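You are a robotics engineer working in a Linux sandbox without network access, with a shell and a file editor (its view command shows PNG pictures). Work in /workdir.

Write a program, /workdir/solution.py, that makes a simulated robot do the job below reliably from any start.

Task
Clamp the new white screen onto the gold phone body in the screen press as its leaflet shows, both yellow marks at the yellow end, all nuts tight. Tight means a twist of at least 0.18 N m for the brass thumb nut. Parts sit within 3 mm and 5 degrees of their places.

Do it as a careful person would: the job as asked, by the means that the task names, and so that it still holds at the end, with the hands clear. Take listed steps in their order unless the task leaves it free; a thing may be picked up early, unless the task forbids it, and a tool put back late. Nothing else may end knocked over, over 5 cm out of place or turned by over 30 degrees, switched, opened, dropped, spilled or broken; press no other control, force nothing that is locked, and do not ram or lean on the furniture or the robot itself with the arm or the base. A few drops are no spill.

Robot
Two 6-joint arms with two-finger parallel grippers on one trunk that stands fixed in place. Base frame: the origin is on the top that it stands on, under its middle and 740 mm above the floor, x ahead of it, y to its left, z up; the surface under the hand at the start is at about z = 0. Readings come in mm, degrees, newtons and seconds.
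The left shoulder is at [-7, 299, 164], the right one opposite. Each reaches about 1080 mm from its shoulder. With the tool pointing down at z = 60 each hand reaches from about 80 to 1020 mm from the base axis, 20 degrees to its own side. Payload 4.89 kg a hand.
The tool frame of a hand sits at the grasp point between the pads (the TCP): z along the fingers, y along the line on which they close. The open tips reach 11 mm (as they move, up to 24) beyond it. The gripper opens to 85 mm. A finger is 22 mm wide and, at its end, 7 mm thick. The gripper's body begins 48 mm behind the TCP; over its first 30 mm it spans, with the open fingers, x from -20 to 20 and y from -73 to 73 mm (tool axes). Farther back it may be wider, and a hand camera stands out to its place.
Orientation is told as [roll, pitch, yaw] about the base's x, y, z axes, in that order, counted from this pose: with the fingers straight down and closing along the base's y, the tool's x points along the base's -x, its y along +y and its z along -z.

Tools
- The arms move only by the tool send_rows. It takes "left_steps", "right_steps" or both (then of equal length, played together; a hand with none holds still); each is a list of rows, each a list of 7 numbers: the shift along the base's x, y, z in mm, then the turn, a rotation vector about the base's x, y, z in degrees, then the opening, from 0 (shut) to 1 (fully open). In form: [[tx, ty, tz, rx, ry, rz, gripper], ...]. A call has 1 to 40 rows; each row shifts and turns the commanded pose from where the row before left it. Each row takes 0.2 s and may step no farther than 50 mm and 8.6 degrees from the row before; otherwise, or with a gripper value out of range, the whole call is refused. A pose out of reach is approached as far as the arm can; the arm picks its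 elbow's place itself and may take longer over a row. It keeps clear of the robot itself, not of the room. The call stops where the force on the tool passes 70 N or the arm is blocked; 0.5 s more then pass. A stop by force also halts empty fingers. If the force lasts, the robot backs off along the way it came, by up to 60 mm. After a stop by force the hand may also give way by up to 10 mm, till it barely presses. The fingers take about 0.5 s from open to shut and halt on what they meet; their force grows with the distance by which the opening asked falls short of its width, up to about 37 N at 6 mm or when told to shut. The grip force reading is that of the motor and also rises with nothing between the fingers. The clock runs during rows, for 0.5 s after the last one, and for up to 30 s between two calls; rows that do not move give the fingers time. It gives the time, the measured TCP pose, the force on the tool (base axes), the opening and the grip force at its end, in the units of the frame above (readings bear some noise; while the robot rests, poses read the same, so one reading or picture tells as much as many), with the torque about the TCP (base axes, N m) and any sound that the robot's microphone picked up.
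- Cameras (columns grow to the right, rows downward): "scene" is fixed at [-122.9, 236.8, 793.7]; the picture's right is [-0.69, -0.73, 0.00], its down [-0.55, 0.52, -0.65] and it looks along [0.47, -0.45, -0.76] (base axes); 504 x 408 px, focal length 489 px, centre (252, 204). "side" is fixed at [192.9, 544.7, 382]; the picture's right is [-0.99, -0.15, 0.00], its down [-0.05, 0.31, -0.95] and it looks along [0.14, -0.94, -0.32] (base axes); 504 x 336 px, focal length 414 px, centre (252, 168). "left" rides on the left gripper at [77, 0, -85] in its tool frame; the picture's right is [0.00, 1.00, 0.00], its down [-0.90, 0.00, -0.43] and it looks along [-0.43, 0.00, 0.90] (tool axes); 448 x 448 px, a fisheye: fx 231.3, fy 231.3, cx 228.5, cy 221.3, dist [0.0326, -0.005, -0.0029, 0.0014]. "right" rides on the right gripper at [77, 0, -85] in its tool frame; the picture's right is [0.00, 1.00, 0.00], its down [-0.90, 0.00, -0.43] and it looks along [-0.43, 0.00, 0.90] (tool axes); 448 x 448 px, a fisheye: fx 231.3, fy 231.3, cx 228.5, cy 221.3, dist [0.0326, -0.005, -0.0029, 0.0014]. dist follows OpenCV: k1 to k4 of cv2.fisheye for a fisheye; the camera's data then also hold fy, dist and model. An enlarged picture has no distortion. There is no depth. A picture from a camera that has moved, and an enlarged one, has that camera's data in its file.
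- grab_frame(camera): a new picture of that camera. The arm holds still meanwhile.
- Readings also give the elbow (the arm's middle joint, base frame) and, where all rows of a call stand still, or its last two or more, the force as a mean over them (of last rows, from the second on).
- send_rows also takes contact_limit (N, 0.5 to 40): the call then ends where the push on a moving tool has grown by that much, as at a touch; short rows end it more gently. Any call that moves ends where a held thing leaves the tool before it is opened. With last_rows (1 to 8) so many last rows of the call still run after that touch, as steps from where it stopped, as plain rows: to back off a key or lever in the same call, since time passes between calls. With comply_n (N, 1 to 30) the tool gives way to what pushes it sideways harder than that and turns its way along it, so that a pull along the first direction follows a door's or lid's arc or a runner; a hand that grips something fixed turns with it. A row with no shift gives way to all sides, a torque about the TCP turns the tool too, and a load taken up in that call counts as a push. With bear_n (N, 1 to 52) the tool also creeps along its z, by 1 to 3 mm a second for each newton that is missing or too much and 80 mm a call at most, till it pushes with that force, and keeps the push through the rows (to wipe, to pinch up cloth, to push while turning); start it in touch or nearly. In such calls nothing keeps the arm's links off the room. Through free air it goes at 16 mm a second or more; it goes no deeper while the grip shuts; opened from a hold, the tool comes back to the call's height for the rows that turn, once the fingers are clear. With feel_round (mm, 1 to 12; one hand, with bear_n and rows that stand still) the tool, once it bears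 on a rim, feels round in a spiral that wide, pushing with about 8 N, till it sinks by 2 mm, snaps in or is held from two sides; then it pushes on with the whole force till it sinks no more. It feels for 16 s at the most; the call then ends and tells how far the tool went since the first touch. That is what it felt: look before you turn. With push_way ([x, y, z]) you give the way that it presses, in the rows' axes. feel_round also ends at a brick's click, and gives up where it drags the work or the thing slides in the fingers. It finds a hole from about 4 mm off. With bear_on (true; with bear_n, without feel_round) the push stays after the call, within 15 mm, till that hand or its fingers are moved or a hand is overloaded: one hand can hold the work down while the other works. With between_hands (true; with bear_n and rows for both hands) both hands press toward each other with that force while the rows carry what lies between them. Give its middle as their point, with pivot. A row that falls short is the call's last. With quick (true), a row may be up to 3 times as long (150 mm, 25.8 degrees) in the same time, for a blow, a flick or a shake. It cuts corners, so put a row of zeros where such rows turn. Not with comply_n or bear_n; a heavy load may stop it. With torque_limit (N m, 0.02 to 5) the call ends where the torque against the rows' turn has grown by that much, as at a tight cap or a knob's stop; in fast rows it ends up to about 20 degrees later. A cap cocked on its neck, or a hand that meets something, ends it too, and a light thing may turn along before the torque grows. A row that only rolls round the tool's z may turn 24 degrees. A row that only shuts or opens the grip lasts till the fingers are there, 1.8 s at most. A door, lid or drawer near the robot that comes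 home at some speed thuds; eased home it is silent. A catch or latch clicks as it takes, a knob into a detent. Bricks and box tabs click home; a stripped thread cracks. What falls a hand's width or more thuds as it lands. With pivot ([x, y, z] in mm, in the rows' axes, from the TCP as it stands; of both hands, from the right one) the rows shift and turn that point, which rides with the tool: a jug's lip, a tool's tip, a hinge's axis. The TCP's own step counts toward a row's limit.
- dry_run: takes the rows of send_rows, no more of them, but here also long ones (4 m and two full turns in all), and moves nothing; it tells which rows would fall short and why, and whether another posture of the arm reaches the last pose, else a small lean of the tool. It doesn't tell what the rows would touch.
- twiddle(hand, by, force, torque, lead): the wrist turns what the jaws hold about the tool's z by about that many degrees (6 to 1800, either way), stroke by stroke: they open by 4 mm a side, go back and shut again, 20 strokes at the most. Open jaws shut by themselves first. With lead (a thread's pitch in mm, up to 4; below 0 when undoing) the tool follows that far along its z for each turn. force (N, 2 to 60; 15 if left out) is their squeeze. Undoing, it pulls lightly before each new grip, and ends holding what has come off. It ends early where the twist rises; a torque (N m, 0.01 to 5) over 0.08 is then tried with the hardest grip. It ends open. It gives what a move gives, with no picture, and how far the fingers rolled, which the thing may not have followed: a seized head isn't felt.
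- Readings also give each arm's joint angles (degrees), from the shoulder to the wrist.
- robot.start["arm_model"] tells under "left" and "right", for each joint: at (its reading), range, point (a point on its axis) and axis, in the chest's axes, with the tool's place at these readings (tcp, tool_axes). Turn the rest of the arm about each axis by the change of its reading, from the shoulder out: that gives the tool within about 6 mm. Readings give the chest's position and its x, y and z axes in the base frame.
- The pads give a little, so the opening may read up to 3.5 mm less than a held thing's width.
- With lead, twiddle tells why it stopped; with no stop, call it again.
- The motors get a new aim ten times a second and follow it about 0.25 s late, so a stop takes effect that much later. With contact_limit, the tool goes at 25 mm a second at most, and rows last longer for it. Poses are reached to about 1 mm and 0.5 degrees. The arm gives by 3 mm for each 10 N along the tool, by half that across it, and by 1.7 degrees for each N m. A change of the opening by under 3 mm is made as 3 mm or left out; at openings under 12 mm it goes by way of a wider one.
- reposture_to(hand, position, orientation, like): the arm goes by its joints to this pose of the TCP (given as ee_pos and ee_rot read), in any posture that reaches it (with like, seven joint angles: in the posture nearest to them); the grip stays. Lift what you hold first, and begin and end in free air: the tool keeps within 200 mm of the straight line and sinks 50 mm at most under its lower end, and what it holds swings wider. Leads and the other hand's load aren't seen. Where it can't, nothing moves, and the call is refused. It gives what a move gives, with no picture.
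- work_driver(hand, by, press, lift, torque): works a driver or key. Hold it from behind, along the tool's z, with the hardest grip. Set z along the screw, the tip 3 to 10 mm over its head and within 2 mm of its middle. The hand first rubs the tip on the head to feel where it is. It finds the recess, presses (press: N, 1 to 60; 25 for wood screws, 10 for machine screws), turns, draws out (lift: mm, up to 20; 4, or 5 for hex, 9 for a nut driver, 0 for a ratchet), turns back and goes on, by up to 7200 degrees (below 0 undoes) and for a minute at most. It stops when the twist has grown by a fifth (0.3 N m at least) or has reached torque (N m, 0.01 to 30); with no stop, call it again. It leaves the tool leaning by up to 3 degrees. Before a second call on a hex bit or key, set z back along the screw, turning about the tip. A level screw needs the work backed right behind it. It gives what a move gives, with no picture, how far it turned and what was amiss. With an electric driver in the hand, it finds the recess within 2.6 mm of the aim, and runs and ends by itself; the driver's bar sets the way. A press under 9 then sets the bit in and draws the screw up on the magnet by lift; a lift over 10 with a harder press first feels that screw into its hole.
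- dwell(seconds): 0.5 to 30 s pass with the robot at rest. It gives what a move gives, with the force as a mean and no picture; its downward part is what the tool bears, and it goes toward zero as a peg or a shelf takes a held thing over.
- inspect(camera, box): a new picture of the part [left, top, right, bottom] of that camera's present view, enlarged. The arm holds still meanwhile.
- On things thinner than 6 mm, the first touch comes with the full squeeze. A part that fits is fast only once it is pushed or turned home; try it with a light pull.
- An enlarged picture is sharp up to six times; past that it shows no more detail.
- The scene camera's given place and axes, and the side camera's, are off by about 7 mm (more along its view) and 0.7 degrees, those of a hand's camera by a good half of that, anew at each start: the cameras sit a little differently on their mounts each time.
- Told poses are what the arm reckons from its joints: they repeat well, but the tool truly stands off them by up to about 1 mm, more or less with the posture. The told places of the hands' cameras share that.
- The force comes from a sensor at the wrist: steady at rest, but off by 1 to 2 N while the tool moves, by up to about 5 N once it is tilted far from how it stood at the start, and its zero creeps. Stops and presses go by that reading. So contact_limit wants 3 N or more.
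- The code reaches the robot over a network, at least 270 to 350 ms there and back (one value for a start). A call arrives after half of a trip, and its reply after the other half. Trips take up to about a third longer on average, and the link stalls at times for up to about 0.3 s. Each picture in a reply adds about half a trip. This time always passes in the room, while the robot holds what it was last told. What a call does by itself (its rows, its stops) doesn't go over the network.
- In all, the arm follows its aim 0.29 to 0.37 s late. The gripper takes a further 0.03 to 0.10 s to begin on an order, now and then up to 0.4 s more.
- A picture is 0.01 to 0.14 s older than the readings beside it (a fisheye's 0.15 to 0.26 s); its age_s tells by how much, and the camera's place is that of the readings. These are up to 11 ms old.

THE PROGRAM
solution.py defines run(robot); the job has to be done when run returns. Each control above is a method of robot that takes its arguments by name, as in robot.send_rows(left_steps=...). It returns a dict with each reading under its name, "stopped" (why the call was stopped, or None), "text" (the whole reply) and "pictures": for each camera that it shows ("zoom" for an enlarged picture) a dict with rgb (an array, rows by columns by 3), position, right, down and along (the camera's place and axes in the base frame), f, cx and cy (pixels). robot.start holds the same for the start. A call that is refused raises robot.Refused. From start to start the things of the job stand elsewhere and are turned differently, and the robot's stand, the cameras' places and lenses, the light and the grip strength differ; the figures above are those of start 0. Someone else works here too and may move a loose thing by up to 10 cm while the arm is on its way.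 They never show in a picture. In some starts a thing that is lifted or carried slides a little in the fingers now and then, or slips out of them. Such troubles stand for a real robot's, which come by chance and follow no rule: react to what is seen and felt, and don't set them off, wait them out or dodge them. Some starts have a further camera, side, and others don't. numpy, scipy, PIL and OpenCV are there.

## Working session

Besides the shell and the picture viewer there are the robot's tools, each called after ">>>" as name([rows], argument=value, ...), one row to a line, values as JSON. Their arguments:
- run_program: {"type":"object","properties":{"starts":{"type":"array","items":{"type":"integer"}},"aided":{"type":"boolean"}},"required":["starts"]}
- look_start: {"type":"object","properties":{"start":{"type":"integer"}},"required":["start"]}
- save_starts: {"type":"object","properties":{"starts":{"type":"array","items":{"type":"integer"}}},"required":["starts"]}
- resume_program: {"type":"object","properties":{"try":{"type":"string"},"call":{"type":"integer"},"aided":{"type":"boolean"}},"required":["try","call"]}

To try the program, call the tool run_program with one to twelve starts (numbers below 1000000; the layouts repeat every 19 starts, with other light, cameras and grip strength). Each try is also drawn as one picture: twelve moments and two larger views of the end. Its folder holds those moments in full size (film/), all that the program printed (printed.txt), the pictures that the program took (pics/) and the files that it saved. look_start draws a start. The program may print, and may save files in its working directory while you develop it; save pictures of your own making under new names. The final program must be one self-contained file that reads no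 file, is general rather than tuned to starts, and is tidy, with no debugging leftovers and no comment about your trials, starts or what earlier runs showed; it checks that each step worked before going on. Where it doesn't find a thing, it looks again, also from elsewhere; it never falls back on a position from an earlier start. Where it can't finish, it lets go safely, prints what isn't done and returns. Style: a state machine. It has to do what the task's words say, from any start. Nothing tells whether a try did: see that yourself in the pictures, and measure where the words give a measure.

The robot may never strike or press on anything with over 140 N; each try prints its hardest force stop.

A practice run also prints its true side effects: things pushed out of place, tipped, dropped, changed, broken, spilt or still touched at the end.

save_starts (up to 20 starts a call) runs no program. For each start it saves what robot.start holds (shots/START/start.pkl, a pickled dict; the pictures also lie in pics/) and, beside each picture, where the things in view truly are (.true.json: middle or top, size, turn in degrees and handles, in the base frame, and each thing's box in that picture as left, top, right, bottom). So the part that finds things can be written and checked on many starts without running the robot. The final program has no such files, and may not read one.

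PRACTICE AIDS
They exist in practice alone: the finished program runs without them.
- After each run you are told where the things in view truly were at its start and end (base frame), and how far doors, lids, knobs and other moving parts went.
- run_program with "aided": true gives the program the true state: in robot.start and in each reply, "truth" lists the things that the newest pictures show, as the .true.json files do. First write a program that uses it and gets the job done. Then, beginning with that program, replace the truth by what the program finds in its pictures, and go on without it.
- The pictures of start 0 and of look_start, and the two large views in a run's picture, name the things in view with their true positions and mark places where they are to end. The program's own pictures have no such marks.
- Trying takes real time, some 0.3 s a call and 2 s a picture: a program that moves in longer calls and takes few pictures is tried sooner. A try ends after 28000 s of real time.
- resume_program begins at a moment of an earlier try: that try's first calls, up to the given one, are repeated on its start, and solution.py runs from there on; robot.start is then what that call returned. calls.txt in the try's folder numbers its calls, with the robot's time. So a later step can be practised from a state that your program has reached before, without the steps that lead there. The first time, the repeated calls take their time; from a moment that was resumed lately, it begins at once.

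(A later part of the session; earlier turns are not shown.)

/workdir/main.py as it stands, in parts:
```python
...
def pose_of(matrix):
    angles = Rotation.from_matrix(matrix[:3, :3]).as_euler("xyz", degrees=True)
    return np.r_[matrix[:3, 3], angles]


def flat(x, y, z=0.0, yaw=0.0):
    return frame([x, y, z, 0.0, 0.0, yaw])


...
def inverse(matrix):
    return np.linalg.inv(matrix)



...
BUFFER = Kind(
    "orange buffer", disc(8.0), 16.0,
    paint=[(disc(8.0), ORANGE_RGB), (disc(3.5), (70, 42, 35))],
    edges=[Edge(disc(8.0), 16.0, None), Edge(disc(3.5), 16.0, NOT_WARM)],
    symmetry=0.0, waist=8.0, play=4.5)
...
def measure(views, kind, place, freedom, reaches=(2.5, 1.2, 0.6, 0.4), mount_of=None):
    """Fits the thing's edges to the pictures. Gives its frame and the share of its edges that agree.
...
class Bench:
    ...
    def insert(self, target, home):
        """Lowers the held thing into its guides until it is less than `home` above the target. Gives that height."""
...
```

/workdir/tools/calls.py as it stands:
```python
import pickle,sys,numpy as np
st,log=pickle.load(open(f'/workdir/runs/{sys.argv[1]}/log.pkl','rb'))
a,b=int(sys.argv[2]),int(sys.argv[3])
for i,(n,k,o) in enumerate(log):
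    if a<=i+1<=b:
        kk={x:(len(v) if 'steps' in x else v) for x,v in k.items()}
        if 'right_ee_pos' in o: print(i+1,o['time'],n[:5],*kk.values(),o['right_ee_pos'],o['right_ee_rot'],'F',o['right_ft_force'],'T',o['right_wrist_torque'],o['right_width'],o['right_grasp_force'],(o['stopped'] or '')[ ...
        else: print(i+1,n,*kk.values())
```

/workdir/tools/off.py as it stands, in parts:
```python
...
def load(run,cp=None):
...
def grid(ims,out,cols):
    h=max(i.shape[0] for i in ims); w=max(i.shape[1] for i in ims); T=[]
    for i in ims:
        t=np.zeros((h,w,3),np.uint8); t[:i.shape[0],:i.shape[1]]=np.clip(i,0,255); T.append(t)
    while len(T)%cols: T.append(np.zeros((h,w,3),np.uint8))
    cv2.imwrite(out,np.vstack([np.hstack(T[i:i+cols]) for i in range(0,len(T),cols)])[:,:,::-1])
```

```bash
cd /workdir && echo S4; python3 tools/calls.py 026_start4 202 208 | cut -c1-250; python3 tools/calls.py 026_start4 231 236 | cut -c1-250;  python3 tools/calls.py 026_start4 362 368 | cut -c1-250; python3 tools/calls.py 026_start4 392 402 | cut -c1-250; echo S7; python3 tools/calls.py 026_start7 120 128 | cut -c1-250;  python3 tools/calls.py 026_start7 205 217 | cut -c1-250; for s in 6 8; do grep -B4 -A3 "does not" runs/026_start$s/notes.txt | cut -c1-170; done
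```

```text
S4
202 dry_run 10
203 384.8 send_ 10 [562.2, -446.9, 62.2] [0.3, 0.1, -15.1] F [-1.6, -1.7, 1.7] T [0.15, -0.11, 0.04] 25.5 0.2  
204 inspect right [185, 198, 259, 272]
205 386.7 send_ 2 [563.2, -445.8, 62.0] [0.3, 0.2, -15.1] F [-0.6, -1.7, 2.0] T [0.17, -0.07, 0.0] 25.5 0.0  
206 388.2 send_ 9 7.0 [563.1, -445.7, 57.5] [0.4, 0.1, -15.0] F [0.0, 0.1, 0.0] T [-0.01, 0.0, 0.0] 26.1 0.0 stopped in row 3 (right hand): the force on the tool changed by as muc 
207 389.9 send_ 4 [563.0, -445.7, 57.6] [-0.1, -0.1, -15.1] F [-0.3, -0.6, 0.4] T [0.08, -0.04, 0.0] 26.1 0.0  
208 391.8 send_ 5 [563.0, -445.8, 57.6] [0.0, -0.1, -15.1] F [-0.4, -0.7, 0.2] T [0.07, -0.05, -0.01] 35.7 0.0  
231 445.2 send_ 10 [563.1, -446.2, 62.3] [-0.4, -0.2, -24.7] F [-0.5, -0.5, 0.4] T [0.05, -0.07, 0.01] 26.1 0.1  
232 inspect right [179, 192, 263, 276]
233 447.1 send_ 2 [563.1, -446.3, 62.4] [-0.4, -0.2, -24.7] F [-0.4, -0.3, 0.3] T [0.04, -0.07, 0.02] 26.1 0.0  
234 448.6 send_ 9 7.0 [562.8, -445.7, 58.0] [-0.3, -0.2, -24.7] F [0.0, -0.5, 0.5] T [0.06, -0.01, 0.0] 26.1 0.1 stopped in row 3 (right hand): the force on the tool changed by as muc 
235 450.3 send_ 4 [562.8, -445.7, 58.1] [-0.4, -0.2, -24.7] F [-0.1, -0.4, 0.1] T [0.05, -0.03, 0.0] 26.1 0.1  
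236 452.2 send_ 5 [562.8, -445.7, 58.0] [-0.3, -0.2, -24.7] F [-0.1, -0.7, 0.2] T [0.09, -0.03, 0.0] 36.0 0.1  
362 dry_run 8
363 710.4 send_ 10 [186.6, -398.0, 63.6] [-0.1, 38.0, 9.8] F [-0.1, -1.6, 0.3] T [0.22, -0.09, -0.15] 26.1 0.1  
364 inspect right [186, 214, 260, 288]
365 712.2 send_ 2 [186.3, -396.8, 63.7] [-0.1, 38.0, 9.8] F [0.2, -1.6, 0.4] T [0.22, -0.07, -0.14] 26.1 0.0  
366 713.8 send_ 9 7.0 [183.4, -397.4, 55.9] [-0.1, 38.1, 9.8] F [0.4, -1.0, 0.4] T [0.15, -0.05, -0.09] 26.1 0.1  
367 715.5 send_ 4 [183.5, -397.5, 55.9] [-0.1, 38.0, 9.8] F [0.3, -1.2, 0.3] T [0.18, -0.05, -0.11] 26.1 0.1  
368 717.4 send_ 5 [183.5, -397.5, 55.9] [-0.1, 38.0, 9.8] F [0.3, -1.0, 0.4] T [0.16, -0.05, -0.1] 36.0 0.1  
392 inspect right [185, 210, 266, 291]
393 768.4 send_ 2 [186.8, -394.7, 63.5] [0.2, 38.0, 20.2] F [0.3, -1.2, 0.3] T [0.16, -0.04, -0.09] 26.4 0.0  
394 771.1 send_ 9 7.0 [174.9, -397.0, 34.8] [0.2, 38.0, 20.2] F [0.3, -1.6, 0.3] T [0.21, -0.04, -0.14] 26.4 0.1  
395 773.6 send_ 8 5.0 [173.3, -397.5, 28.5] [0.2, 38.0, 20.2] F [0.5, -1.8, 0.2] T [0.23, 0.0, -0.16] 26.4 0.0  
396 774.7 send_ 1 [173.3, -397.5, 28.5] [0.2, 38.0, 20.2] F [0.4, -1.7, 0.2] T [0.21, -0.01, -0.14] 26.4 0.0  
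397 776.1 send_ 2 [172.3, -397.7, 28.5] [0.2, 38.0, 20.2] F [0.7, -1.9, 0.3] T [0.25, 0.01, -0.18] 26.4 0.1  
398 777.4 send_ 2 [172.3, -396.8, 28.6] [0.2, 38.0, 20.2] F [0.7, -1.5, -0.6] T [0.18, 0.07, -0.14] 26.4 0.1  
399 779.5 send_ 6 [172.3, -396.8, 28.6] [0.2, 38.0, 20.2] F [0.6, -1.8, -0.1] T [0.23, 0.05, -0.17] 15.9 19.9  
400 780.8 send_ 5 [178.4, -395.8, 42.5] [0.3, 38.0, 20.2] F [0.3, -1.1, 0.0] T [0.13, -0.01, -0.12] 15.9 19.8  
401 782.6 send_ 4 [178.5, -395.8, 42.5] [0.2, 38.0, 20.2] F [0.5, -1.1, -0.3] T [0.13, 0.03, -0.12] 15.9 19.8  
402 786.6 send_ 15 [299.9, -176.0, 47.3] [-0.1, 38.1, 16.1] F [-0.2, -1.3, 0.1] T [0.16, -0.08, -0.09] 15.9 20.1  
S7
120 inspect right [143, 146, 269, 272]
121 dry_run 5
122 262.4 send_ 10 [284.7, -214.7, 54.4] [0.1, 0.1, 2.0] F [0.6, -0.2, 1.1] T [0.03, 0.08, 0.01] 65.3 0.1  
123 inspect right [140, 134, 313, 307]
124 264.3 send_ 2 [285.2, -215.4, 54.2] [0.1, 0.1, 2.0] F [0.4, -0.1, 0.8] T [0.02, 0.06, 0.0] 65.3 0.2  
125 267.1 send_ 9 7.0 [285.1, -215.5, 25.3] [0.1, 0.1, 2.0] F [0.3, -0.1, 0.9] T [0.02, 0.04, 0.01] 65.3 0.0  
126 269.4 send_ 7 5.0 [285.2, -215.2, 21.3] [0.0, 0.1, 2.0] F [0.1, 0.3, 1.6] T [0.01, 0.0, 0.02] 65.3 0.1 stopped in row 7 (right hand): the force on the tool changed by as muc 
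127 271.1 send_ 4 [285.2, -215.3, 21.3] [0.1, 0.1, 2.0] F [0.2, 0.3, 1.8] T [0.02, 0.02, 0.02] 65.3 0.1  
128 273.0 send_ 5 [285.1, -215.3, 21.2] [0.0, 0.1, 2.0] F [0.0, -0.3, 0.4] T [0.05, 0.01, 0.01] 75.1 0.1  
205 455.6 send_ 20 [284.7, -216.3, 53.7] [0.0, -0.1, -177.4] F [-0.3, 0.0, 0.5] T [0.03, -0.04, 0.01] 65.3 0.1  
206 inspect right [141, 136, 313, 308]
207 457.5 send_ 2 [284.6, -216.4, 53.7] [0.0, -0.1, -177.4] F [0.0, -0.2, 0.5] T [0.05, 0.0, 0.01] 65.3 0.1  
208 460.3 send_ 9 7.0 [284.4, -215.5, 24.7] [0.0, -0.1, -177.4] F [0.3, 0.0, 0.9] T [0.01, 0.04, 0.02] 65.3 0.0  
209 462.4 send_ 7 5.0 [284.5, -215.5, 21.0] [0.1, -0.1, -177.4] F [0.7, 0.3, 1.4] T [-0.01, 0.09, 0.02] 65.3 0.7 stopped in row 7 (right hand): the force on the tool changed by as muc 
210 463.7 send_ 2 [283.7, -214.8, 21.3] [0.1, -0.1, -177.9] F [0.7, -0.3, 0.8] T [0.05, 0.08, 0.01] 65.3 0.1  
211 465.1 send_ 2 [283.1, -215.3, 21.2] [0.1, -0.1, -177.9] F [0.4, 0.1, 0.9] T [0.01, 0.04, 0.01] 65.3 0.0  
212 466.4 send_ 2 [284.7, -215.5, 21.3] [0.1, -0.1, -177.9] F [0.3, -0.2, 1.2] T [0.03, 0.01, 0.0] 65.3 0.1  
213 467.7 send_ 2 [282.9, -215.4, 21.0] [0.2, 0.0, -177.9] F [-0.4, 0.3, 3.3] T [-0.06, 0.04, -0.03] 65.6 0.1  
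214 469.0 send_ 2 [282.8, -215.5, 21.1] [0.3, -0.1, -177.9] F [-1.2, 0.5, 2.4] T [-0.07, 0.02, -0.05] 65.6 0.5  
215 470.4 send_ 2 [284.0, -215.4, 21.2] [0.1, -0.1, -177.9] F [0.2, -0.1, 0.6] T [0.04, 0.07, 0.0] 65.3 0.2  
216 472.9 send_ 7 [284.3, -215.5, 24.3] [0.2, 0.1, -177.8] F [-4.2, -2.8, 15.3] T [-0.22, 0.26, -0.15] 47.9 2.6  
217 475.3 send_ 4 [284.9, -215.4, 23.9] [-0.2, 0.0, -177.7] F [0.8, -1.0, 10.2] T [-0.12, 0.02, 0.0] 47.9 1.4  
  take orange buffer [293.3, -505.8, 27.7, 0.2, 8.1, -60.0] [-0.29, 0.36, 0.3, -0.2, -0.1, -0.0] w 15.5 17.9 [-0.2, -0.6, -0.2]
  look orange buffer False [0.08, -0.0, 0.07, 0.08, -0.1, -0.0] 0.74
  lowered [0.38, -0.26, 0.17, 0.31, 0.13, -0.25] [0.9, 0.0, 0.5]
  look orange buffer False [3.74, -1.21, 3.93, -2.06, -13.79, -0.0] 0.76
put buffer: the orange buffer does not sit in its place
== put_buffer call 207 t 402.1
  look orange buffer False [3.91, -1.02, 3.28, -1.98, -13.31, 0.0] 0.76
seen buffer:1.00@410,-195 nut:0.94@329,-606 nut:0.92@251,-533 nut:0.91@323,-552 bufferL:0.90@437,-673 nut:0.88@371,-689 bufferL:0.83@179,-680 bufferL:0.80@77,-612 nut:0.6
--
  felt [0.45, -1.43, 16.01, 0.5, 0.11, 0.05] [-0.6, 1.2, 0.4] stopped in row 2 (right hand): it sank and bears again, or is held from two sides; the commanded pose is now
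  look orange buffer False [0.19, -0.1, -0.2, -0.12, -0.15, 0.0] 0.77
  lowered [0.06, -0.27, 15.61, -0.03, -0.18, -0.35] [-0.4, 0.3, 0.8]
  felt [0.46, -1.17, 15.51, 0.37, -0.48, -0.45] [-0.9, 0.9, 0.6] stopped in row 2 (right hand): it sank and bears again, or is held from two sides; the commanded pose is 
put buffer: the orange buffer does not go into its place
  staged [0.25, 0.03, -0.09, -0.03, 0.02, 0.2]
== put_buffer call 278 t 553.5
  look orange buffer False [0.77, -0.1, -0.39, 0.13, -0.55, -0.0] 0.81
  take orange buffer [341.2, -539.1, 27.1, 0.1, 0.3, -50.2] [-0.04, -0.14, -0.4, -0.1, -0.3, 0.2] w 15.6 5.8 [0.0, 0.2, 0.6]
  look orange buffer False [0.19, 0.53, 0.31, 0.33, 0.31, -0.0] 0.66
  lowered [0.76, 0.17, -1.09, 0.21, 0.55, 0.4] [-0.4, 0.0, 4.1]
  look orange buffer False [0.43, 0.33, 0.4, -0.01, 0.21, -0.0] 0.9
put buffer: the orange buffer does not sit in its place
== put_buffer call 252 t 487.8
  look orange buffer False [0.23, 0.06, 0.21, -0.01, 0.16, 0.0] 0.9
== put_buffer call 253 t 489.2
```

View /workdir/runs/026_start7/film.png

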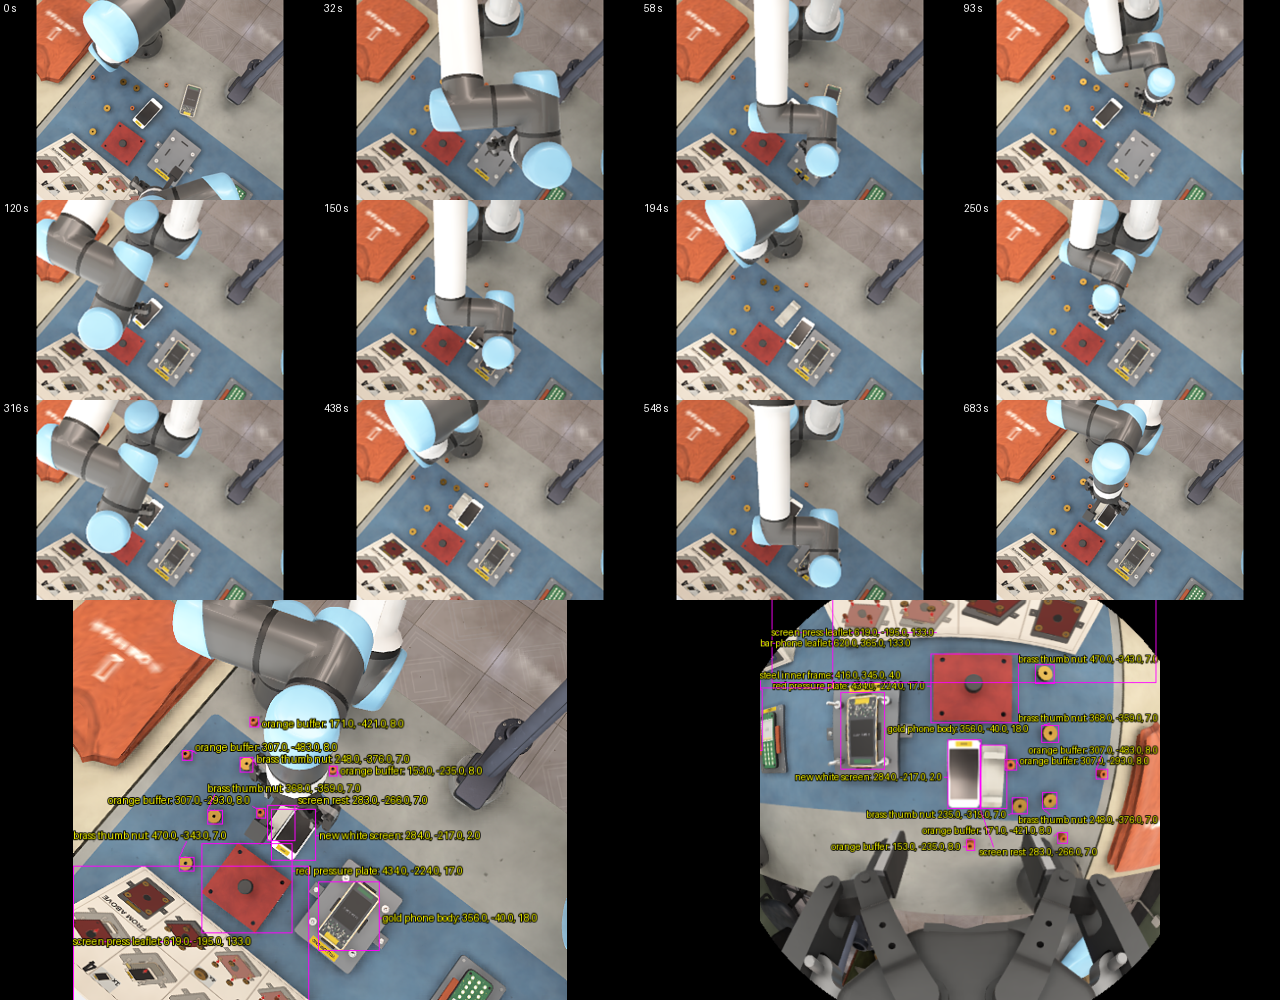

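```bash
cd /workdir && cat > /tmp/a.py <<'E'
import sys; sys.path.insert(0,'/workdir/tools')
from off import *
st,log,arms,V=load('026_start4')
for i in (206,366,400): print(i,' | '.join(l for l in log[i-1][2]['text'].split('\n') if not l.startswith(('left_','right_f','right_w','right_g','chest','time','truth')))[:700])
print([t for t in st['truth'] if 'leaflet' in t['name'] or 'rest' in t['name']])
ims=[]
v=[v for v in V if v.call>209 and v.lens.get('model')=='fisheye'][:4]
ims+= [x.rgb for x in v[1:3]]
st,log,arms,V=load('026_start6')
ims+=[v.rgb for v in V if 200<v.call<=210][-3:]
st,log,arms,V=load('026_start7')
ims+=[v.rgb for v in V if 100<v.call<=112][-1:]
grid(ims,'/tmp/a.png',3)
E
python3 /tmp/a.py
```

```text
206 right_ee_pos: [563.1, -445.7, 57.5] | right_ee_rot: [0.4, 0.1, -15.0] | right_joint angles: [-18.6, 14.6, 0.0, 120.1, 134.5, 89.6, -3.5] | right_elbow: [163.0, -447.2, 575.0] | right joints allow a turn about the tool's z of: [170.0, -170.0] | stopped in row 3 (right hand): the force on the tool changed by as much as was asked; the commanded pose now lies on the row's line, as far along as the tool got
366 right_ee_pos: [183.4, -397.4, 55.9] | right_ee_rot: [-0.1, 38.1, 9.8] | right_joint angles: [-19.1, -18.1, 0.0, 150.6, 98.2, 107.4, -23.5] | right_elbow: [-62.0, -370.1, 567.9] | right hand out of reach, approached as far as the arm can: row 3 (row 3: the arm would meet the robot's body; short by 3.0 mm and 0.0 degrees) | right joints allow a turn about the tool's z of: [0.0, -40.0]
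400 right_ee_pos: [178.4, -395.8, 42.5] | right_ee_rot: [0.3, 38.0, 20.2] | right_joint angles: [-13.7, -16.5, 0.0, 152.9, 103.3, 109.9, -27.9] | right_elbow: [-56.2, -385.2, 571.1] | right hand out of reach, approached as far as the arm can: row 2 (row 2: the arm would meet the robot's body; short by 4.0 mm and 0.0 degrees) | right joints allow a turn about the tool's z of: [0.0, -10.0]
[{'name': 'screen press leaflet', 'centre': [619.0, -195.0, 133.0], 'size': [420.0, 193.0, 265.0], 'yaw': -90.0, 'tilt': 0, 'foot_top_z': [0.0, 265.0]}, {'name': 'screen rest', 'centre': [236.0, -282.0, 7.0], 'size': [40.0, 110.0, 13.0], 'yaw': -78.0, 'tilt': 0, 'foot_top_z': [0.0, 13.0]}]
```

View /tmp/a.png

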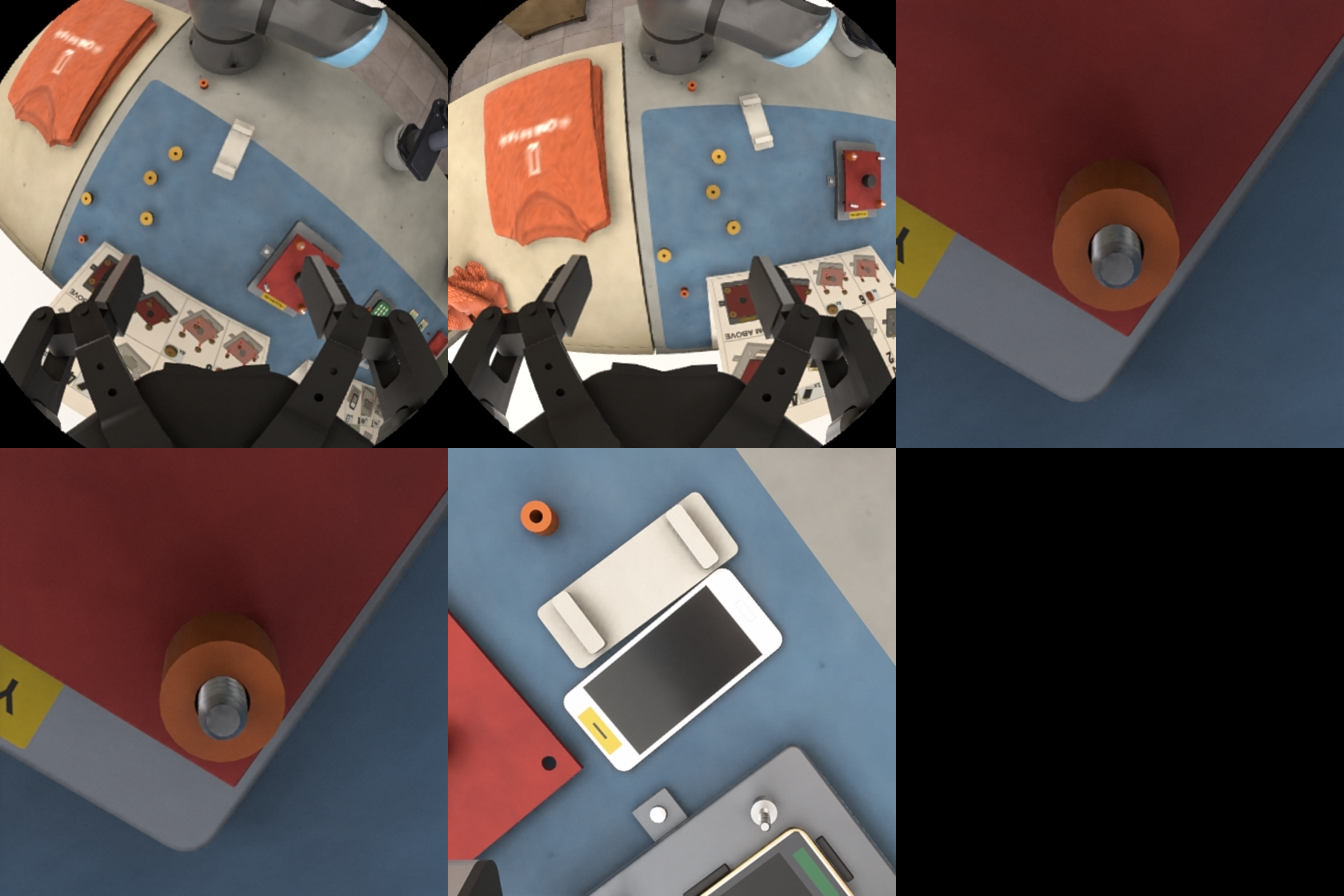

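```bash
cd /workdir && sed -n '/== put_nut/,$p' runs/026_start6/notes.txt | cut -c1-170 | grep -v '^seen\|  measured' | awk '/put nut/{f=1} f' | head -60; cat > /tmp/a.py <<'E'
import sys; sys.path.insert(0,'/workdir/tools')
from off import *
st,log,arms,V=load('026_start6')
P=pickle.load(open('/workdir/runs/026_start6/cp_207.pkl','rb'))[1]['press']
seat=P@flat(50,46,32.4)
for v in [v for v in V if 204<v.call<=210]:
    for fr,re in (([5,5,5,5,5,0],(2.5,1.2,0.6,0.4)),([5,5,5,0,0,0],(2.5,1.2,0.6,0.4)),([5,5,5,5,5,0],(1.2,0.6,0.4)),([5,5,5,0,0,0],(1.2,0.6,0.4))):
        p,s=measure([v],BUFFER,seat,fr,re); print(v.call,fr[3],re[0],pose_of(inverse(seat)@p),round(s,2))
E
python3 /tmp/a.py
```

```text
put nut: the right arm did not arrive (stopped in row 5 (right hand): the held thing left the tool; the commanded pose is now the measured one)
== put_nut call 491 t 1011.1
  look brass thumb nut False [-2.73, 0.96, 3.14, 9.37, 11.9, 0.0] 0.29
  look brass thumb nut False [1.74, 6.69, 3.94, 20.01, -3.87, 0.0] 0.18
  look brass thumb nut False [11.36, 1.26, -4.16, -5.11, -40.22, 0.0] 0.31
recognise brass thumb nut False [0.97, 0.97] [331.81, -602.72, -0.0, 0.0, 0.0, -45.0]
  look brass thumb nut False [0.37, -0.26, -0.02, -0.03, -0.03, -0.0] 0.96
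  look brass thumb nut True [0.34, -0.23, 4.05, 0.03, 0.01, 0.0] 0.7
  take brass thumb nut [331.6, -603.2, 26.5, 0.1, 0.0, -59.8] [0.05, 0.24, -0.1, -0.1, 0.0, -0.2] w 24.4 35.4 [-0.5, -0.2, -0.9]
put nut: the right arm did not arrive (stopped in row 14 (right hand): the held thing left the tool; the commanded pose is now the measured one)
== put_nut call 531 t 1093.5
  look brass thumb nut False [-3.19, 1.71, 4.12, 10.68, 12.04, 0.0] 0.26
  look brass thumb nut False [1.15, 7.95, 6.12, 22.42, -2.32, 0.0] 0.23
  look brass thumb nut False [11.15, 0.65, 0.16, -2.75, -41.59, 0.0] 0.3
recognise brass thumb nut False [0.97, 0.97] [400.49, -370.64, 0.0, 0.0, 0.0, 5.0]
  look brass thumb nut False [0.1, 0.04, 0.05, -0.03, -0.11, 0.0] 0.96
  look brass thumb nut True [0.05, 0.03, 4.13, -0.14, -0.04, -0.0] 0.7
  take brass thumb nut [400.4, -370.8, 26.0, 0.2, -0.2, -10.0] [-0.09, 0.11, 0.4, -0.2, 0.2, 0.0] w 24.8 35.9 [0.3, -0.1, -0.1]
  look brass thumb nut False [-0.05, -0.15, 0.16, -0.26, -0.04, 0.0] 1.0
  lowered [-0.11, -0.33, 6.26, -0.14, -0.01, 0.25] [-0.2, -1.1, 0.5]
  twiddle [406.2, -286.2, 79.6, 0.8, -0.4, 0.1] 360.0 [-0.2, -0.1, -0.2] None
== put_nut call 571 t 1198.2
recognise brass thumb nut False [0.95, 0.95] [371.46, -688.7, -3.45, 0.0, 0.0, -40.0]
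  look brass thumb nut False [0.09, -0.34, -0.07, -0.06, -0.08, -0.0] 0.96
  look brass thumb nut True [2.44, -1.3, 1.41, -4.34, -11.49, -0.0] 0.64
  take brass thumb nut [371.3, -688.7, 26.7, 0.0, 0.2, -55.0] [-0.13, 0.08, -0.3, 0.0, -0.2, 0.0] w 23.7 36.0 [0.5, -0.5, 0.4]
  look brass thumb nut False [0.04, -0.01, 0.26, 0.25, -0.24, 0.0] 1.0
  lowered [0.38, -0.05, 6.46, 0.2, 0.23, 0.05] [0.4, -0.1, -1.1]
  twiddle [305.6, -194.2, 80.2, 0.2, 0.7, 15.3] 360.0 [0.1, -0.2, -0.8] None
fast end
209 5 2.5 [  3.91  -1.02   3.28  -1.98 -13.31   0.  ] 0.76
209 0 2.5 [ 0.68 -0.13  0.    0.    0.    0.  ] 0.9
209 5 1.2 [ 0.65 -0.17  0.05 -0.11  0.07 -0.  ] 0.9
209 0 1.2 [ 0.68 -0.13  0.    0.    0.    0.  ] 0.9
```

```bash
cd /workdir && wc -l src/*.py && cat mk.sh && cat src/10_head.py src/20_geom.py src/25_things.py src/30_arm.py
```

```text
   14 src/10_head.py
   53 src/20_geom.py
  159 src/25_things.py
  205 src/30_arm.py
   57 src/40_view.py
  217 src/50_see.py
  127 src/60_plan.py
  569 src/70_job.py
 1401 total
#!/bin/bash
# mk.sh [experiment.py] : builds solution.py
cd /workdir
cat src/*.py > main.py
if [ -n "$1" ]; then cat main.py tools/rec.py "$1" > solution.py; else cp main.py solution.py; fi
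python3 -m py_compile solution.py && date
"""Clamps the screen onto the phone body in the screen press.

The leaflet's order is: body, screen, pressure plate, four buffers, four thumb nuts.
Lengths are in mm, angles in degrees, forces in N. A pose is the vector
[x, y, z, roll, pitch, yaw]; a frame is a 4 x 4 matrix.
"""
import itertools
from dataclasses import dataclass

import cv2
import numpy as np
from scipy.optimize import least_squares
from scipy.spatial.transform import Rotation


# ---------------------------------------------------------------- geometry

UP = np.array([0.0, 0.0, 1.0, 0.0, 0.0, 0.0])


class Trouble(Exception):
    """A step did not work out."""


def wrap(angle):
    return (angle + 180.0) % 360.0 - 180.0


def heading(vector):
    return float(np.degrees(np.arctan2(vector[1], vector[0])))


def direction(angle):
    return np.array([np.cos(np.radians(angle)), np.sin(np.radians(angle))])


def frame(pose):
    matrix = np.eye(4)
    matrix[:3, :3] = Rotation.from_euler("xyz", pose[3:], degrees=True).as_matrix()
    matrix[:3, 3] = pose[:3]
    return matrix


def pose_of(matrix):
    angles = Rotation.from_matrix(matrix[:3, :3]).as_euler("xyz", degrees=True)
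    return np.r_[matrix[:3, 3], angles]


def flat(x, y, z=0.0, yaw=0.0):
    return frame([x, y, z, 0.0, 0.0, yaw])


def yaw_of(matrix):
    return heading(matrix[:2, 0])


def tilt_of(matrix):
    return float(np.degrees(np.arccos(np.clip(matrix[2, 2], -1.0, 1.0))))


def moved(matrix, points):
    return np.asarray(points, float) @ matrix[:3, :3].T + matrix[:3, 3]


def inverse(matrix):
    return np.linalg.inv(matrix)



# ---------------------------------------------------------------- the things of the job

class Shape:
    """A level rectangle with rounded corners; a disc if the rounding is as large as it can be."""

    def __init__(self, half_x, half_y, rounding=0.0, x=0.0, y=0.0):
        self.half = np.array([half_x, half_y])
        self.rounding = rounding
        self.middle = np.array([x, y])

    def distance(self, points):
        """Distance from the outline, below 0 inside."""
        over = np.abs(points[..., :2] - self.middle) - self.half + self.rounding
        return np.linalg.norm(np.maximum(over, 0.0), axis=-1) + np.minimum(over.max(-1), 0.0) - self.rounding

    def outline(self):
        """Points on the straight sides (of a disc: all round) and the outward normals there."""
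        if self.rounding >= self.half.max():
            normals = direction(np.linspace(0.0, 360.0, 24 if self.rounding < 6.0 else 60, endpoint=False)).T
            return self.middle + self.rounding * normals, normals
        points, normals = [], []
        for axis, sign in itertools.product((0, 1), (-1.0, 1.0)):
            normal, along = sign * np.eye(2)[axis], np.eye(2)[1 - axis]
            span = self.half[1 - axis] - self.rounding - 1.2
            for offset in np.linspace(-span, span, int(0.8 * span) + 2):
                points.append(self.middle + self.half[axis] * normal + offset * along)
                normals.append(normal)
        return np.array(points), np.array(normals)


def disc(radius, x=0.0, y=0.0):
    return Shape(radius, radius, radius, x, y)


class Edge:
    """An outline at height z, inside which the picture has more of the tone than outside (None: another colour).

    With a foot, the outline is that of a block of one colour: where the camera
    sees the block's wall, the edge in the picture lies at the height of the foot.
    """

    def __init__(self, shape, z, tone, foot=None):
        points, normals = shape.outline()
        self.points = np.c_[points, np.full(len(points), z)]
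        self.normals = np.c_[normals, np.zeros(len(points))]
        self.tone = tone
        self.foot = z if foot is None else foot


@dataclass(eq=False)
class Kind:
    """What a thing looks like and how it is held. Its frame lies in its underside, x toward the yellow end."""

    name: str
    shape: Shape
    face: float                 # height of what the camera sees
    paint: tuple = ()           # outlines and their colours
    edges: tuple = ()
    glossy: Shape = None        # where the colour depends on the light
    symmetry: float = 360.0     # the least turn after which it looks the same; 0 if it is round
    rests_at: float = 0.0       # height at which it is laid out
    blocks: tuple = ()          # outlines and heights of what stands in a hand's way
    width: float = 0.0          # what the fingers hold
    waist: float = 0.0          # height of the middle of that
    tips: float = 2.5           # how high the fingertips stay
    play: float = 0.0           # how far off its middle it may be held
    tipped: "Kind" = None       # what a quarter turn makes of a thing that has fallen over

    def __post_init__(self):
        self.blocks = self.blocks or [(self.shape, self.face + 1.0)]
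        self.width = self.width or 2.0 * self.shape.half[1]
        self.radius = float(np.linalg.norm(self.shape.half - self.shape.rounding) + self.shape.rounding)
        self.small = self.radius < 20.0
        self.upright = self.tipped.upright if self.tipped else self

    def corners(self, margin=0.0):
        x, y = self.shape.half + margin
        return np.array([[sx * x, sy * y, self.face] for sx in (-1, 1) for sy in (-1, 1)])


LIGHT, DARK = (0.33, 0.33, 0.33), (-0.33, -0.33, -0.33)
YELLOW, RED, GREEN = (0.3, 0.7, -1.0), (1.0, -0.5, -0.5), (-1.0, 1.0, 0.0)
NOT_WARM, NOT_RED = (-1.0, 0.0, 1.0), (-1.0, 0.5, 0.5)
MAT_RGB, PLATE_RGB, MARK_RGB, HOLE_RGB = (105, 120, 135), (165, 65, 62), (220, 182, 60), (35, 35, 38)
ORANGE_RGB, BRASS_RGB = (205, 105, 58), (180, 140, 62)

BED_TOP = 14.0
RIB_TOP = 17.0
PLATE_TOP = 32.4
STUD_TOP = 57.0
THREAD_PITCH = 1.0
STUDS = np.array([[50.0, 46.0], [-50.0, -46.0], [50.0, -46.0], [-50.0, 46.0]])

BED, LABEL = Shape(85.0, 64.5, 5.0), Shape(7.0, 30.0, 0.3, x=76.55)
RIBS = [Shape(2.45, 14.9, 0.8, x=x) for x in (-64.1, 64.1)] + [Shape(14.9, 2.45, 0.8, y=y) for y in (-32.1, 32.1)]
PRESS = Kind(
    "screen press", BED, BED_TOP,
    paint=[(BED, (135, 135, 142)), (LABEL, (200, 168, 58)), *((rib, (60, 58, 58)) for rib in RIBS)],
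    edges=[Edge(LABEL, BED_TOP + 0.2, YELLOW), *(Edge(rib, RIB_TOP - 0.7, DARK, BED_TOP + 0.7) for rib in RIBS)],
    blocks=[(BED, BED_TOP), (Shape(12.0, 87.0), 6.0), *((disc(7.0, *stud), STUD_TOP) for stud in STUDS)])

MARK = Shape(4.7, 13.8, 0.5, x=52.55)
CASE, INSIDE = Shape(61.0, 29.0, 8.0), Shape(58.3, 26.25, 4.0)
BATTERY, STRIP = Shape(31.7, 22.2, 0.5, x=-11.35), Shape(3.6, 16.75, 0.3, x=-51.45)
BODY = Kind(
    "gold phone body", CASE, 6.8,
    paint=[(CASE, (225, 200, 160)), (INSIDE, (90, 88, 92)), (Shape(14.0, 25.0, x=38.0), (120, 118, 115)),
           (BATTERY, (64, 62, 60)), (STRIP, (75, 120, 85)), (MARK, MARK_RGB)],
    edges=[Edge(INSIDE, 6.8, DARK), Edge(BATTERY, 6.8, DARK), Edge(STRIP, 6.8, GREEN), Edge(MARK, 6.8, YELLOW)],
    blocks=[(CASE, 7.1)], tips=1.8, play=27.0)

GLASS, DISPLAY = Shape(59.4, 27.35, 7.0), Shape(44.25, 24.35)
SCREEN = Kind(
    "new white screen", GLASS, 3.0,
    paint=[(GLASS, (235, 232, 225)), (DISPLAY, (70, 70, 72)), (MARK, MARK_RGB)],
    edges=[Edge(GLASS, 3.0, LIGHT), Edge(DISPLAY, 3.0, DARK), Edge(MARK, 3.0, YELLOW)],
    glossy=DISPLAY, rests_at=13.0, tips=-1.3, play=27.0)

REST = Kind("screen rest", Shape(55.0, 20.0), 12.0)

SHEET, KNOB, HOLES = Shape(63.9, 57.9), disc(14.0), [disc(3.88, *stud) for stud in STUDS]
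PLATE = Kind(
    "red pressure plate", SHEET, 9.0,
    paint=[(SHEET, PLATE_RGB), (KNOB, (85, 62, 60)), *((hole, HOLE_RGB) for hole in HOLES)],
    edges=[Edge(SHEET, 9.0, RED), *(Edge(hole, 9.0, NOT_RED) for hole in HOLES)],
    symmetry=180.0, blocks=[(SHEET, 9.0), (KNOB, 33.0)], width=28.0, tips=12.0)

BUFFER = Kind(
    "orange buffer", disc(8.0), 16.0,
    paint=[(disc(8.0), ORANGE_RGB), (disc(3.5), (70, 42, 35))],
    edges=[Edge(disc(8.0), 16.0, None), Edge(disc(3.5), 16.0, NOT_WARM)],
    symmetry=0.0, waist=8.0, play=4.5)

LYING_BUFFER = Kind(
    "orange buffer", Shape(8.0, 8.0), 9.0,
    paint=[(Shape(8.0, 8.0), (140, 70, 42)), (Shape(8.0, 5.5), ORANGE_RGB)],
    symmetry=180.0, blocks=[(Shape(8.0, 8.0), 16.0)], waist=8.0, tips=1.0, tipped=BUFFER)

WHEEL, BORE = disc(12.75), disc(3.27)
NUT = Kind(
    "brass thumb nut", disc(12.5), 14.0,
    paint=[(WHEEL, BRASS_RGB), (BORE, HOLE_RGB)],
    edges=[Edge(WHEEL, 13.8, None), Edge(BORE, 13.8, NOT_WARM)],
    symmetry=0.0, waist=9.0)

LYING_NUT = Kind(
    "brass thumb nut", Shape(7.0, 12.5, x=-2.0), 14.0,
    paint=[(Shape(5.0, 12.5), (110, 85, 42)), (Shape(5.0, 8.0), BRASS_RGB), (Shape(2.0, 7.0, x=-7.0), (140, 108, 50))],
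    blocks=[(Shape(7.0, 12.5, x=-2.0), 25.0)], waist=12.5, tipped=NUT)

FLIPPED_NUT = Kind(
    "brass thumb nut", disc(12.5), 10.0, paint=NUT.paint,
    edges=[Edge(WHEEL, 9.8, None), Edge(BORE, 13.8, NOT_WARM)],
    symmetry=0.0, blocks=NUT.blocks, waist=5.0, tips=1.0, tipped=LYING_NUT)

PARTS = (BODY, SCREEN, PLATE, BUFFER, NUT)
FALLEN = {BUFFER: [LYING_BUFFER], NUT: [LYING_NUT]}

# ---------------------------------------------------------------- arms

FULL_OPENING = 85.0
WRIST_LENGTH = 242.0
WRIST_OFFSET = 134.0
WRIST_LINK = 100.0
SHOULDER_HEIGHT = 164.0
ARM_REACH = 805.0
NEAREST_WRIST = 252.0
FARTHEST_WRIST_X = 575.0
COLUMN_ROOM = 150.0
ROLL_LIMIT = 168.0
RING = 350.0
CARRY_HEIGHT = 115.0
ABOVE_ALL = 310.0


class Arm:
    """One arm with its gripper and hand camera. Poses are those of the TCP."""

    def __init__(self, robot, name):
        self.robot = robot
        self.name = name
        self.side = 1.0 if name == "right" else -1.0
        self.base = np.array(robot.start["arm_model"][name]["point"][0][:2], float)
        self.read(robot.start)
        self.lens = robot.start["pictures"][name]
        told = np.array([self.lens[key] for key in ("right", "down", "along", "position")], float).T
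        self.told_mount = inverse(frame(self.pose)) @ np.r_[told, [[0.0, 0.0, 0.0, 1.0]]]
        self.mount_error = np.zeros(6)
        self.aim = self.pose.copy()
        self.opening = FULL_OPENING

    def read(self, reply):
        self.reply = reply
        self.stopped = reply["stopped"]
        self.pose = self.unwound(np.r_[reply[self.name + "_ee_pos"], reply[self.name + "_ee_rot"]])
        self.force = np.array(reply[self.name + "_ft_force"], float)
        self.torque = np.array(reply[self.name + "_wrist_torque"], float)
        self.width = float(reply[self.name + "_width"])

    def wrist(self, pose):
        return moved(frame(pose), [0.0, 0.0, WRIST_LENGTH])

    def posture(self, pose):
        """Heading of the arm, the wrist's radius, the arm's stretch and the last joint's angle."""
        wrist = self.wrist(pose)
        radius = np.linalg.norm(wrist[:2] - self.base)
        swing = heading(wrist[:2] - self.base)
        swing -= self.side * np.degrees(np.arcsin(min(1.0, WRIST_OFFSET / max(radius, 1.0))))
        axes = frame(pose)[:3, :3]
        across = np.r_[direction(swing + 90.0), 0.0]
        link = np.cross(across, axes[:, 2])
        link /= np.linalg.norm(link)
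        inner = wrist - WRIST_LINK * link - np.r_[self.base, SHOULDER_HEIGHT]
        stretch = np.hypot(inner[:2] @ direction(swing), inner[2])
        roll = np.degrees(np.arctan2(np.cross(link, axes[:, 0]) @ axes[:, 2], link @ axes[:, 0]))
        return swing, radius, stretch, roll

    def unwound(self, pose):
        """The same pose, with the yaw that the last joint can turn to."""
        swing, _, _, roll = self.posture(pose)
        pose = np.array(pose, float)
        pose[5] = swing + roll + wrap(pose[5] - swing - roll)
        return pose

    def may_reach(self, pose):
        swing, radius, stretch, roll = self.posture(pose)
        return (radius > NEAREST_WRIST and stretch < ARM_REACH and abs(roll) < ROLL_LIMIT and abs(swing) < 168.0
                and self.wrist(pose)[0] < FARTHEST_WRIST_X)

    def outward(self, pose):
        return np.r_[direction(heading(pose[:2] - self.base)), np.zeros(4)]

    def raised(self, pose, height):
        """The pose so much higher; close to the arm's own column, also farther from that."""
        lack = COLUMN_ROOM - np.linalg.norm(pose[:2] - self.base)
        return pose + height * UP + np.clip(lack, 0.0, 0.4 * height) * self.outward(pose)

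    def route(self, start, goal, height):
        """Waypoints up to the height, over to the goal and down; long ways lead round a ring near the column."""
        start, goal = self.unwound(start), self.unwound(goal)
        first, last = (self.raised(pose, max(0.0, height - pose[2])) for pose in (start, goal))
        ends = [self.wrist(pose)[:2] - self.base for pose in (first, last)]
        angles = [heading(end) for end in ends]
        radii = [np.linalg.norm(end) for end in ends]
        if height < ABOVE_ALL:
            radii = np.minimum(radii, RING)
        count = int(abs(angles[1] - angles[0]) // 15.0) + 1
        points = [first]
        for share in np.arange(count + 1) / count if count > 1 else []:
            pose = first + share * (last - first)
            radius = radii[0] + share * (radii[1] - radii[0])
            wrist = self.base + radius * direction(angles[0] + share * (angles[1] - angles[0]))
            pose[:2] += wrist - self.wrist(pose)[:2]
            points.append(pose)
        return points + [last, goal]

    def rows(self, points, step, turn):
        rows, before = [], self.aim
        for point in points:
            point = self.unwound(point)
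            span = point - before
            count = int(np.ceil(max(np.linalg.norm(span[:3]) / step, np.linalg.norm(span[3:]) / turn) - 1e-6))
            poses = [before + span * k / count for k in range(count + 1)] if count else []
            for a, b in zip(poses, poses[1:]):
                spin = Rotation.from_matrix(frame(b)[:3, :3] @ frame(a)[:3, :3].T).as_rotvec(degrees=True)
                rows.append([*map(float, b[:3] - a[:3]), *map(float, spin), self.opening / FULL_OPENING])
            before = point
        return rows

    def still(self, count):
        return [[0.0] * 6 + [self.opening / FULL_OPENING]] * count

    def can_follow(self, points):
        rows = self.rows(points, 2000.0, 60.0)
        try:
            return not rows or "fall short" not in self.robot.dry_run(**{self.name + "_steps": rows})["text"]
        except self.robot.Refused:
            return False

    def send(self, rows, **options):
        self.read(self.robot.send_rows(**{self.name + "_steps": rows}, **options))

    def follow(self, points, step=35.0, **options):
        """Moves through the points; tells whether the last one was reached without a stop."""
        rows = self.rows(points, step, 8.0) + self.still(1)
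        for first in range(0, len(rows), 40):
            self.send(rows[first:first + 40], **options)
            if self.stopped:
                break
        goal = self.unwound(points[-1])
        miss = np.inf if self.stopped else np.abs(self.pose - goal).max()
        self.aim = goal if miss < 2.0 else self.pose.copy()
        return miss < 6.0

    def go(self, points, step=35.0):
        if not self.follow(points, step):
            raise Trouble(f"the {self.name} arm did not arrive ({self.stopped})")

    def travel(self, goal, height=CARRY_HEIGHT):
        self.go(self.route(self.aim, goal, height))

    def settle(self, goal, lever=0.0):
        """Goes to a pose more closely than one move does. `lever` is the size of what the hand holds."""
        goal = self.unwound(goal)
        self.go([goal], step=10.0)
        bias = np.zeros(6)
        for attempt in range(10):
            miss = goal - self.pose
            off = np.linalg.norm(np.r_[miss[:2], 0.7 * miss[2], lever * np.radians(miss[5])])
            if off < 0.3 + 0.03 * attempt:
                break
            bias += 0.6 * miss * [1.0, 1.0, 1.0, 0.0, 0.0, 1.0]
            self.go([goal + bias + np.r_[0.0, 0.0, 0.0, 0.15 * direction(137.0 * attempt), 0.0]])
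        self.aim -= bias

    def lower(self, depth, limit=5.0, step=1.0):
        """Goes straight down until it touches something; tells whether it did."""
        self.follow([self.aim - depth * UP], step, contact_limit=limit)
        return bool(self.stopped)

    def work(self, tool, **options):
        """Calls a control that moves the arm in its own way."""
        self.read(tool(**options))
        self.aim = self.pose.copy()

    def lift(self, height):
        self.go([self.raised(self.aim, height)], step=12.0)

    def set_opening(self, opening):
        """Moves the fingers there in small steps."""
        opening, rows = float(np.clip(opening, 0.0, FULL_OPENING)), []
        for stage in np.linspace(self.width, opening, int(abs(opening - self.width) / 4.0) + 2)[1:]:
            self.opening = float(stage)
            rows += self.still(1)
        self.send(rows + self.still(2))

    def grips(self):
        """Tells whether something keeps the fingers from closing as far as they were told to."""
        return self.width > self.opening + 1.5

    def mount(self):
        return self.told_mount @ frame(self.mount_error)

    def view(self):
        return View(self.robot.grab_frame(camera=self.name)["pictures"][self.name], self)

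    def zoom(self, points):
        """An enlarged picture that holds these points."""
        pixels = project(self.lens, moved(inverse(frame(self.pose) @ self.mount()), points))
        size = self.lens["rgb"].shape[0]
        low, high = np.clip(pixels.min(0), 0, size), np.clip(pixels.max(0), 0, size)
        side = int(np.clip((high - low).max(), size / 6.0, 0.75 * size))
        left, top = (int(v) for v in np.clip((low + high - side) / 2.0, 0, size - side))
        reply = self.robot.inspect(camera=self.name, box=[left, top, left + side, top + side])
        return View(reply["pictures"]["zoom"], self)


def tip_depth(opening):
    """How far the fingertips reach beyond the TCP."""
    return float(np.interp(opening, [0.0, 16.0, 25.0, 40.0, 55.0, 70.0, 85.0],
                           [23.9, 24.2, 23.9, 22.7, 19.9, 16.2, 11.3]))
```

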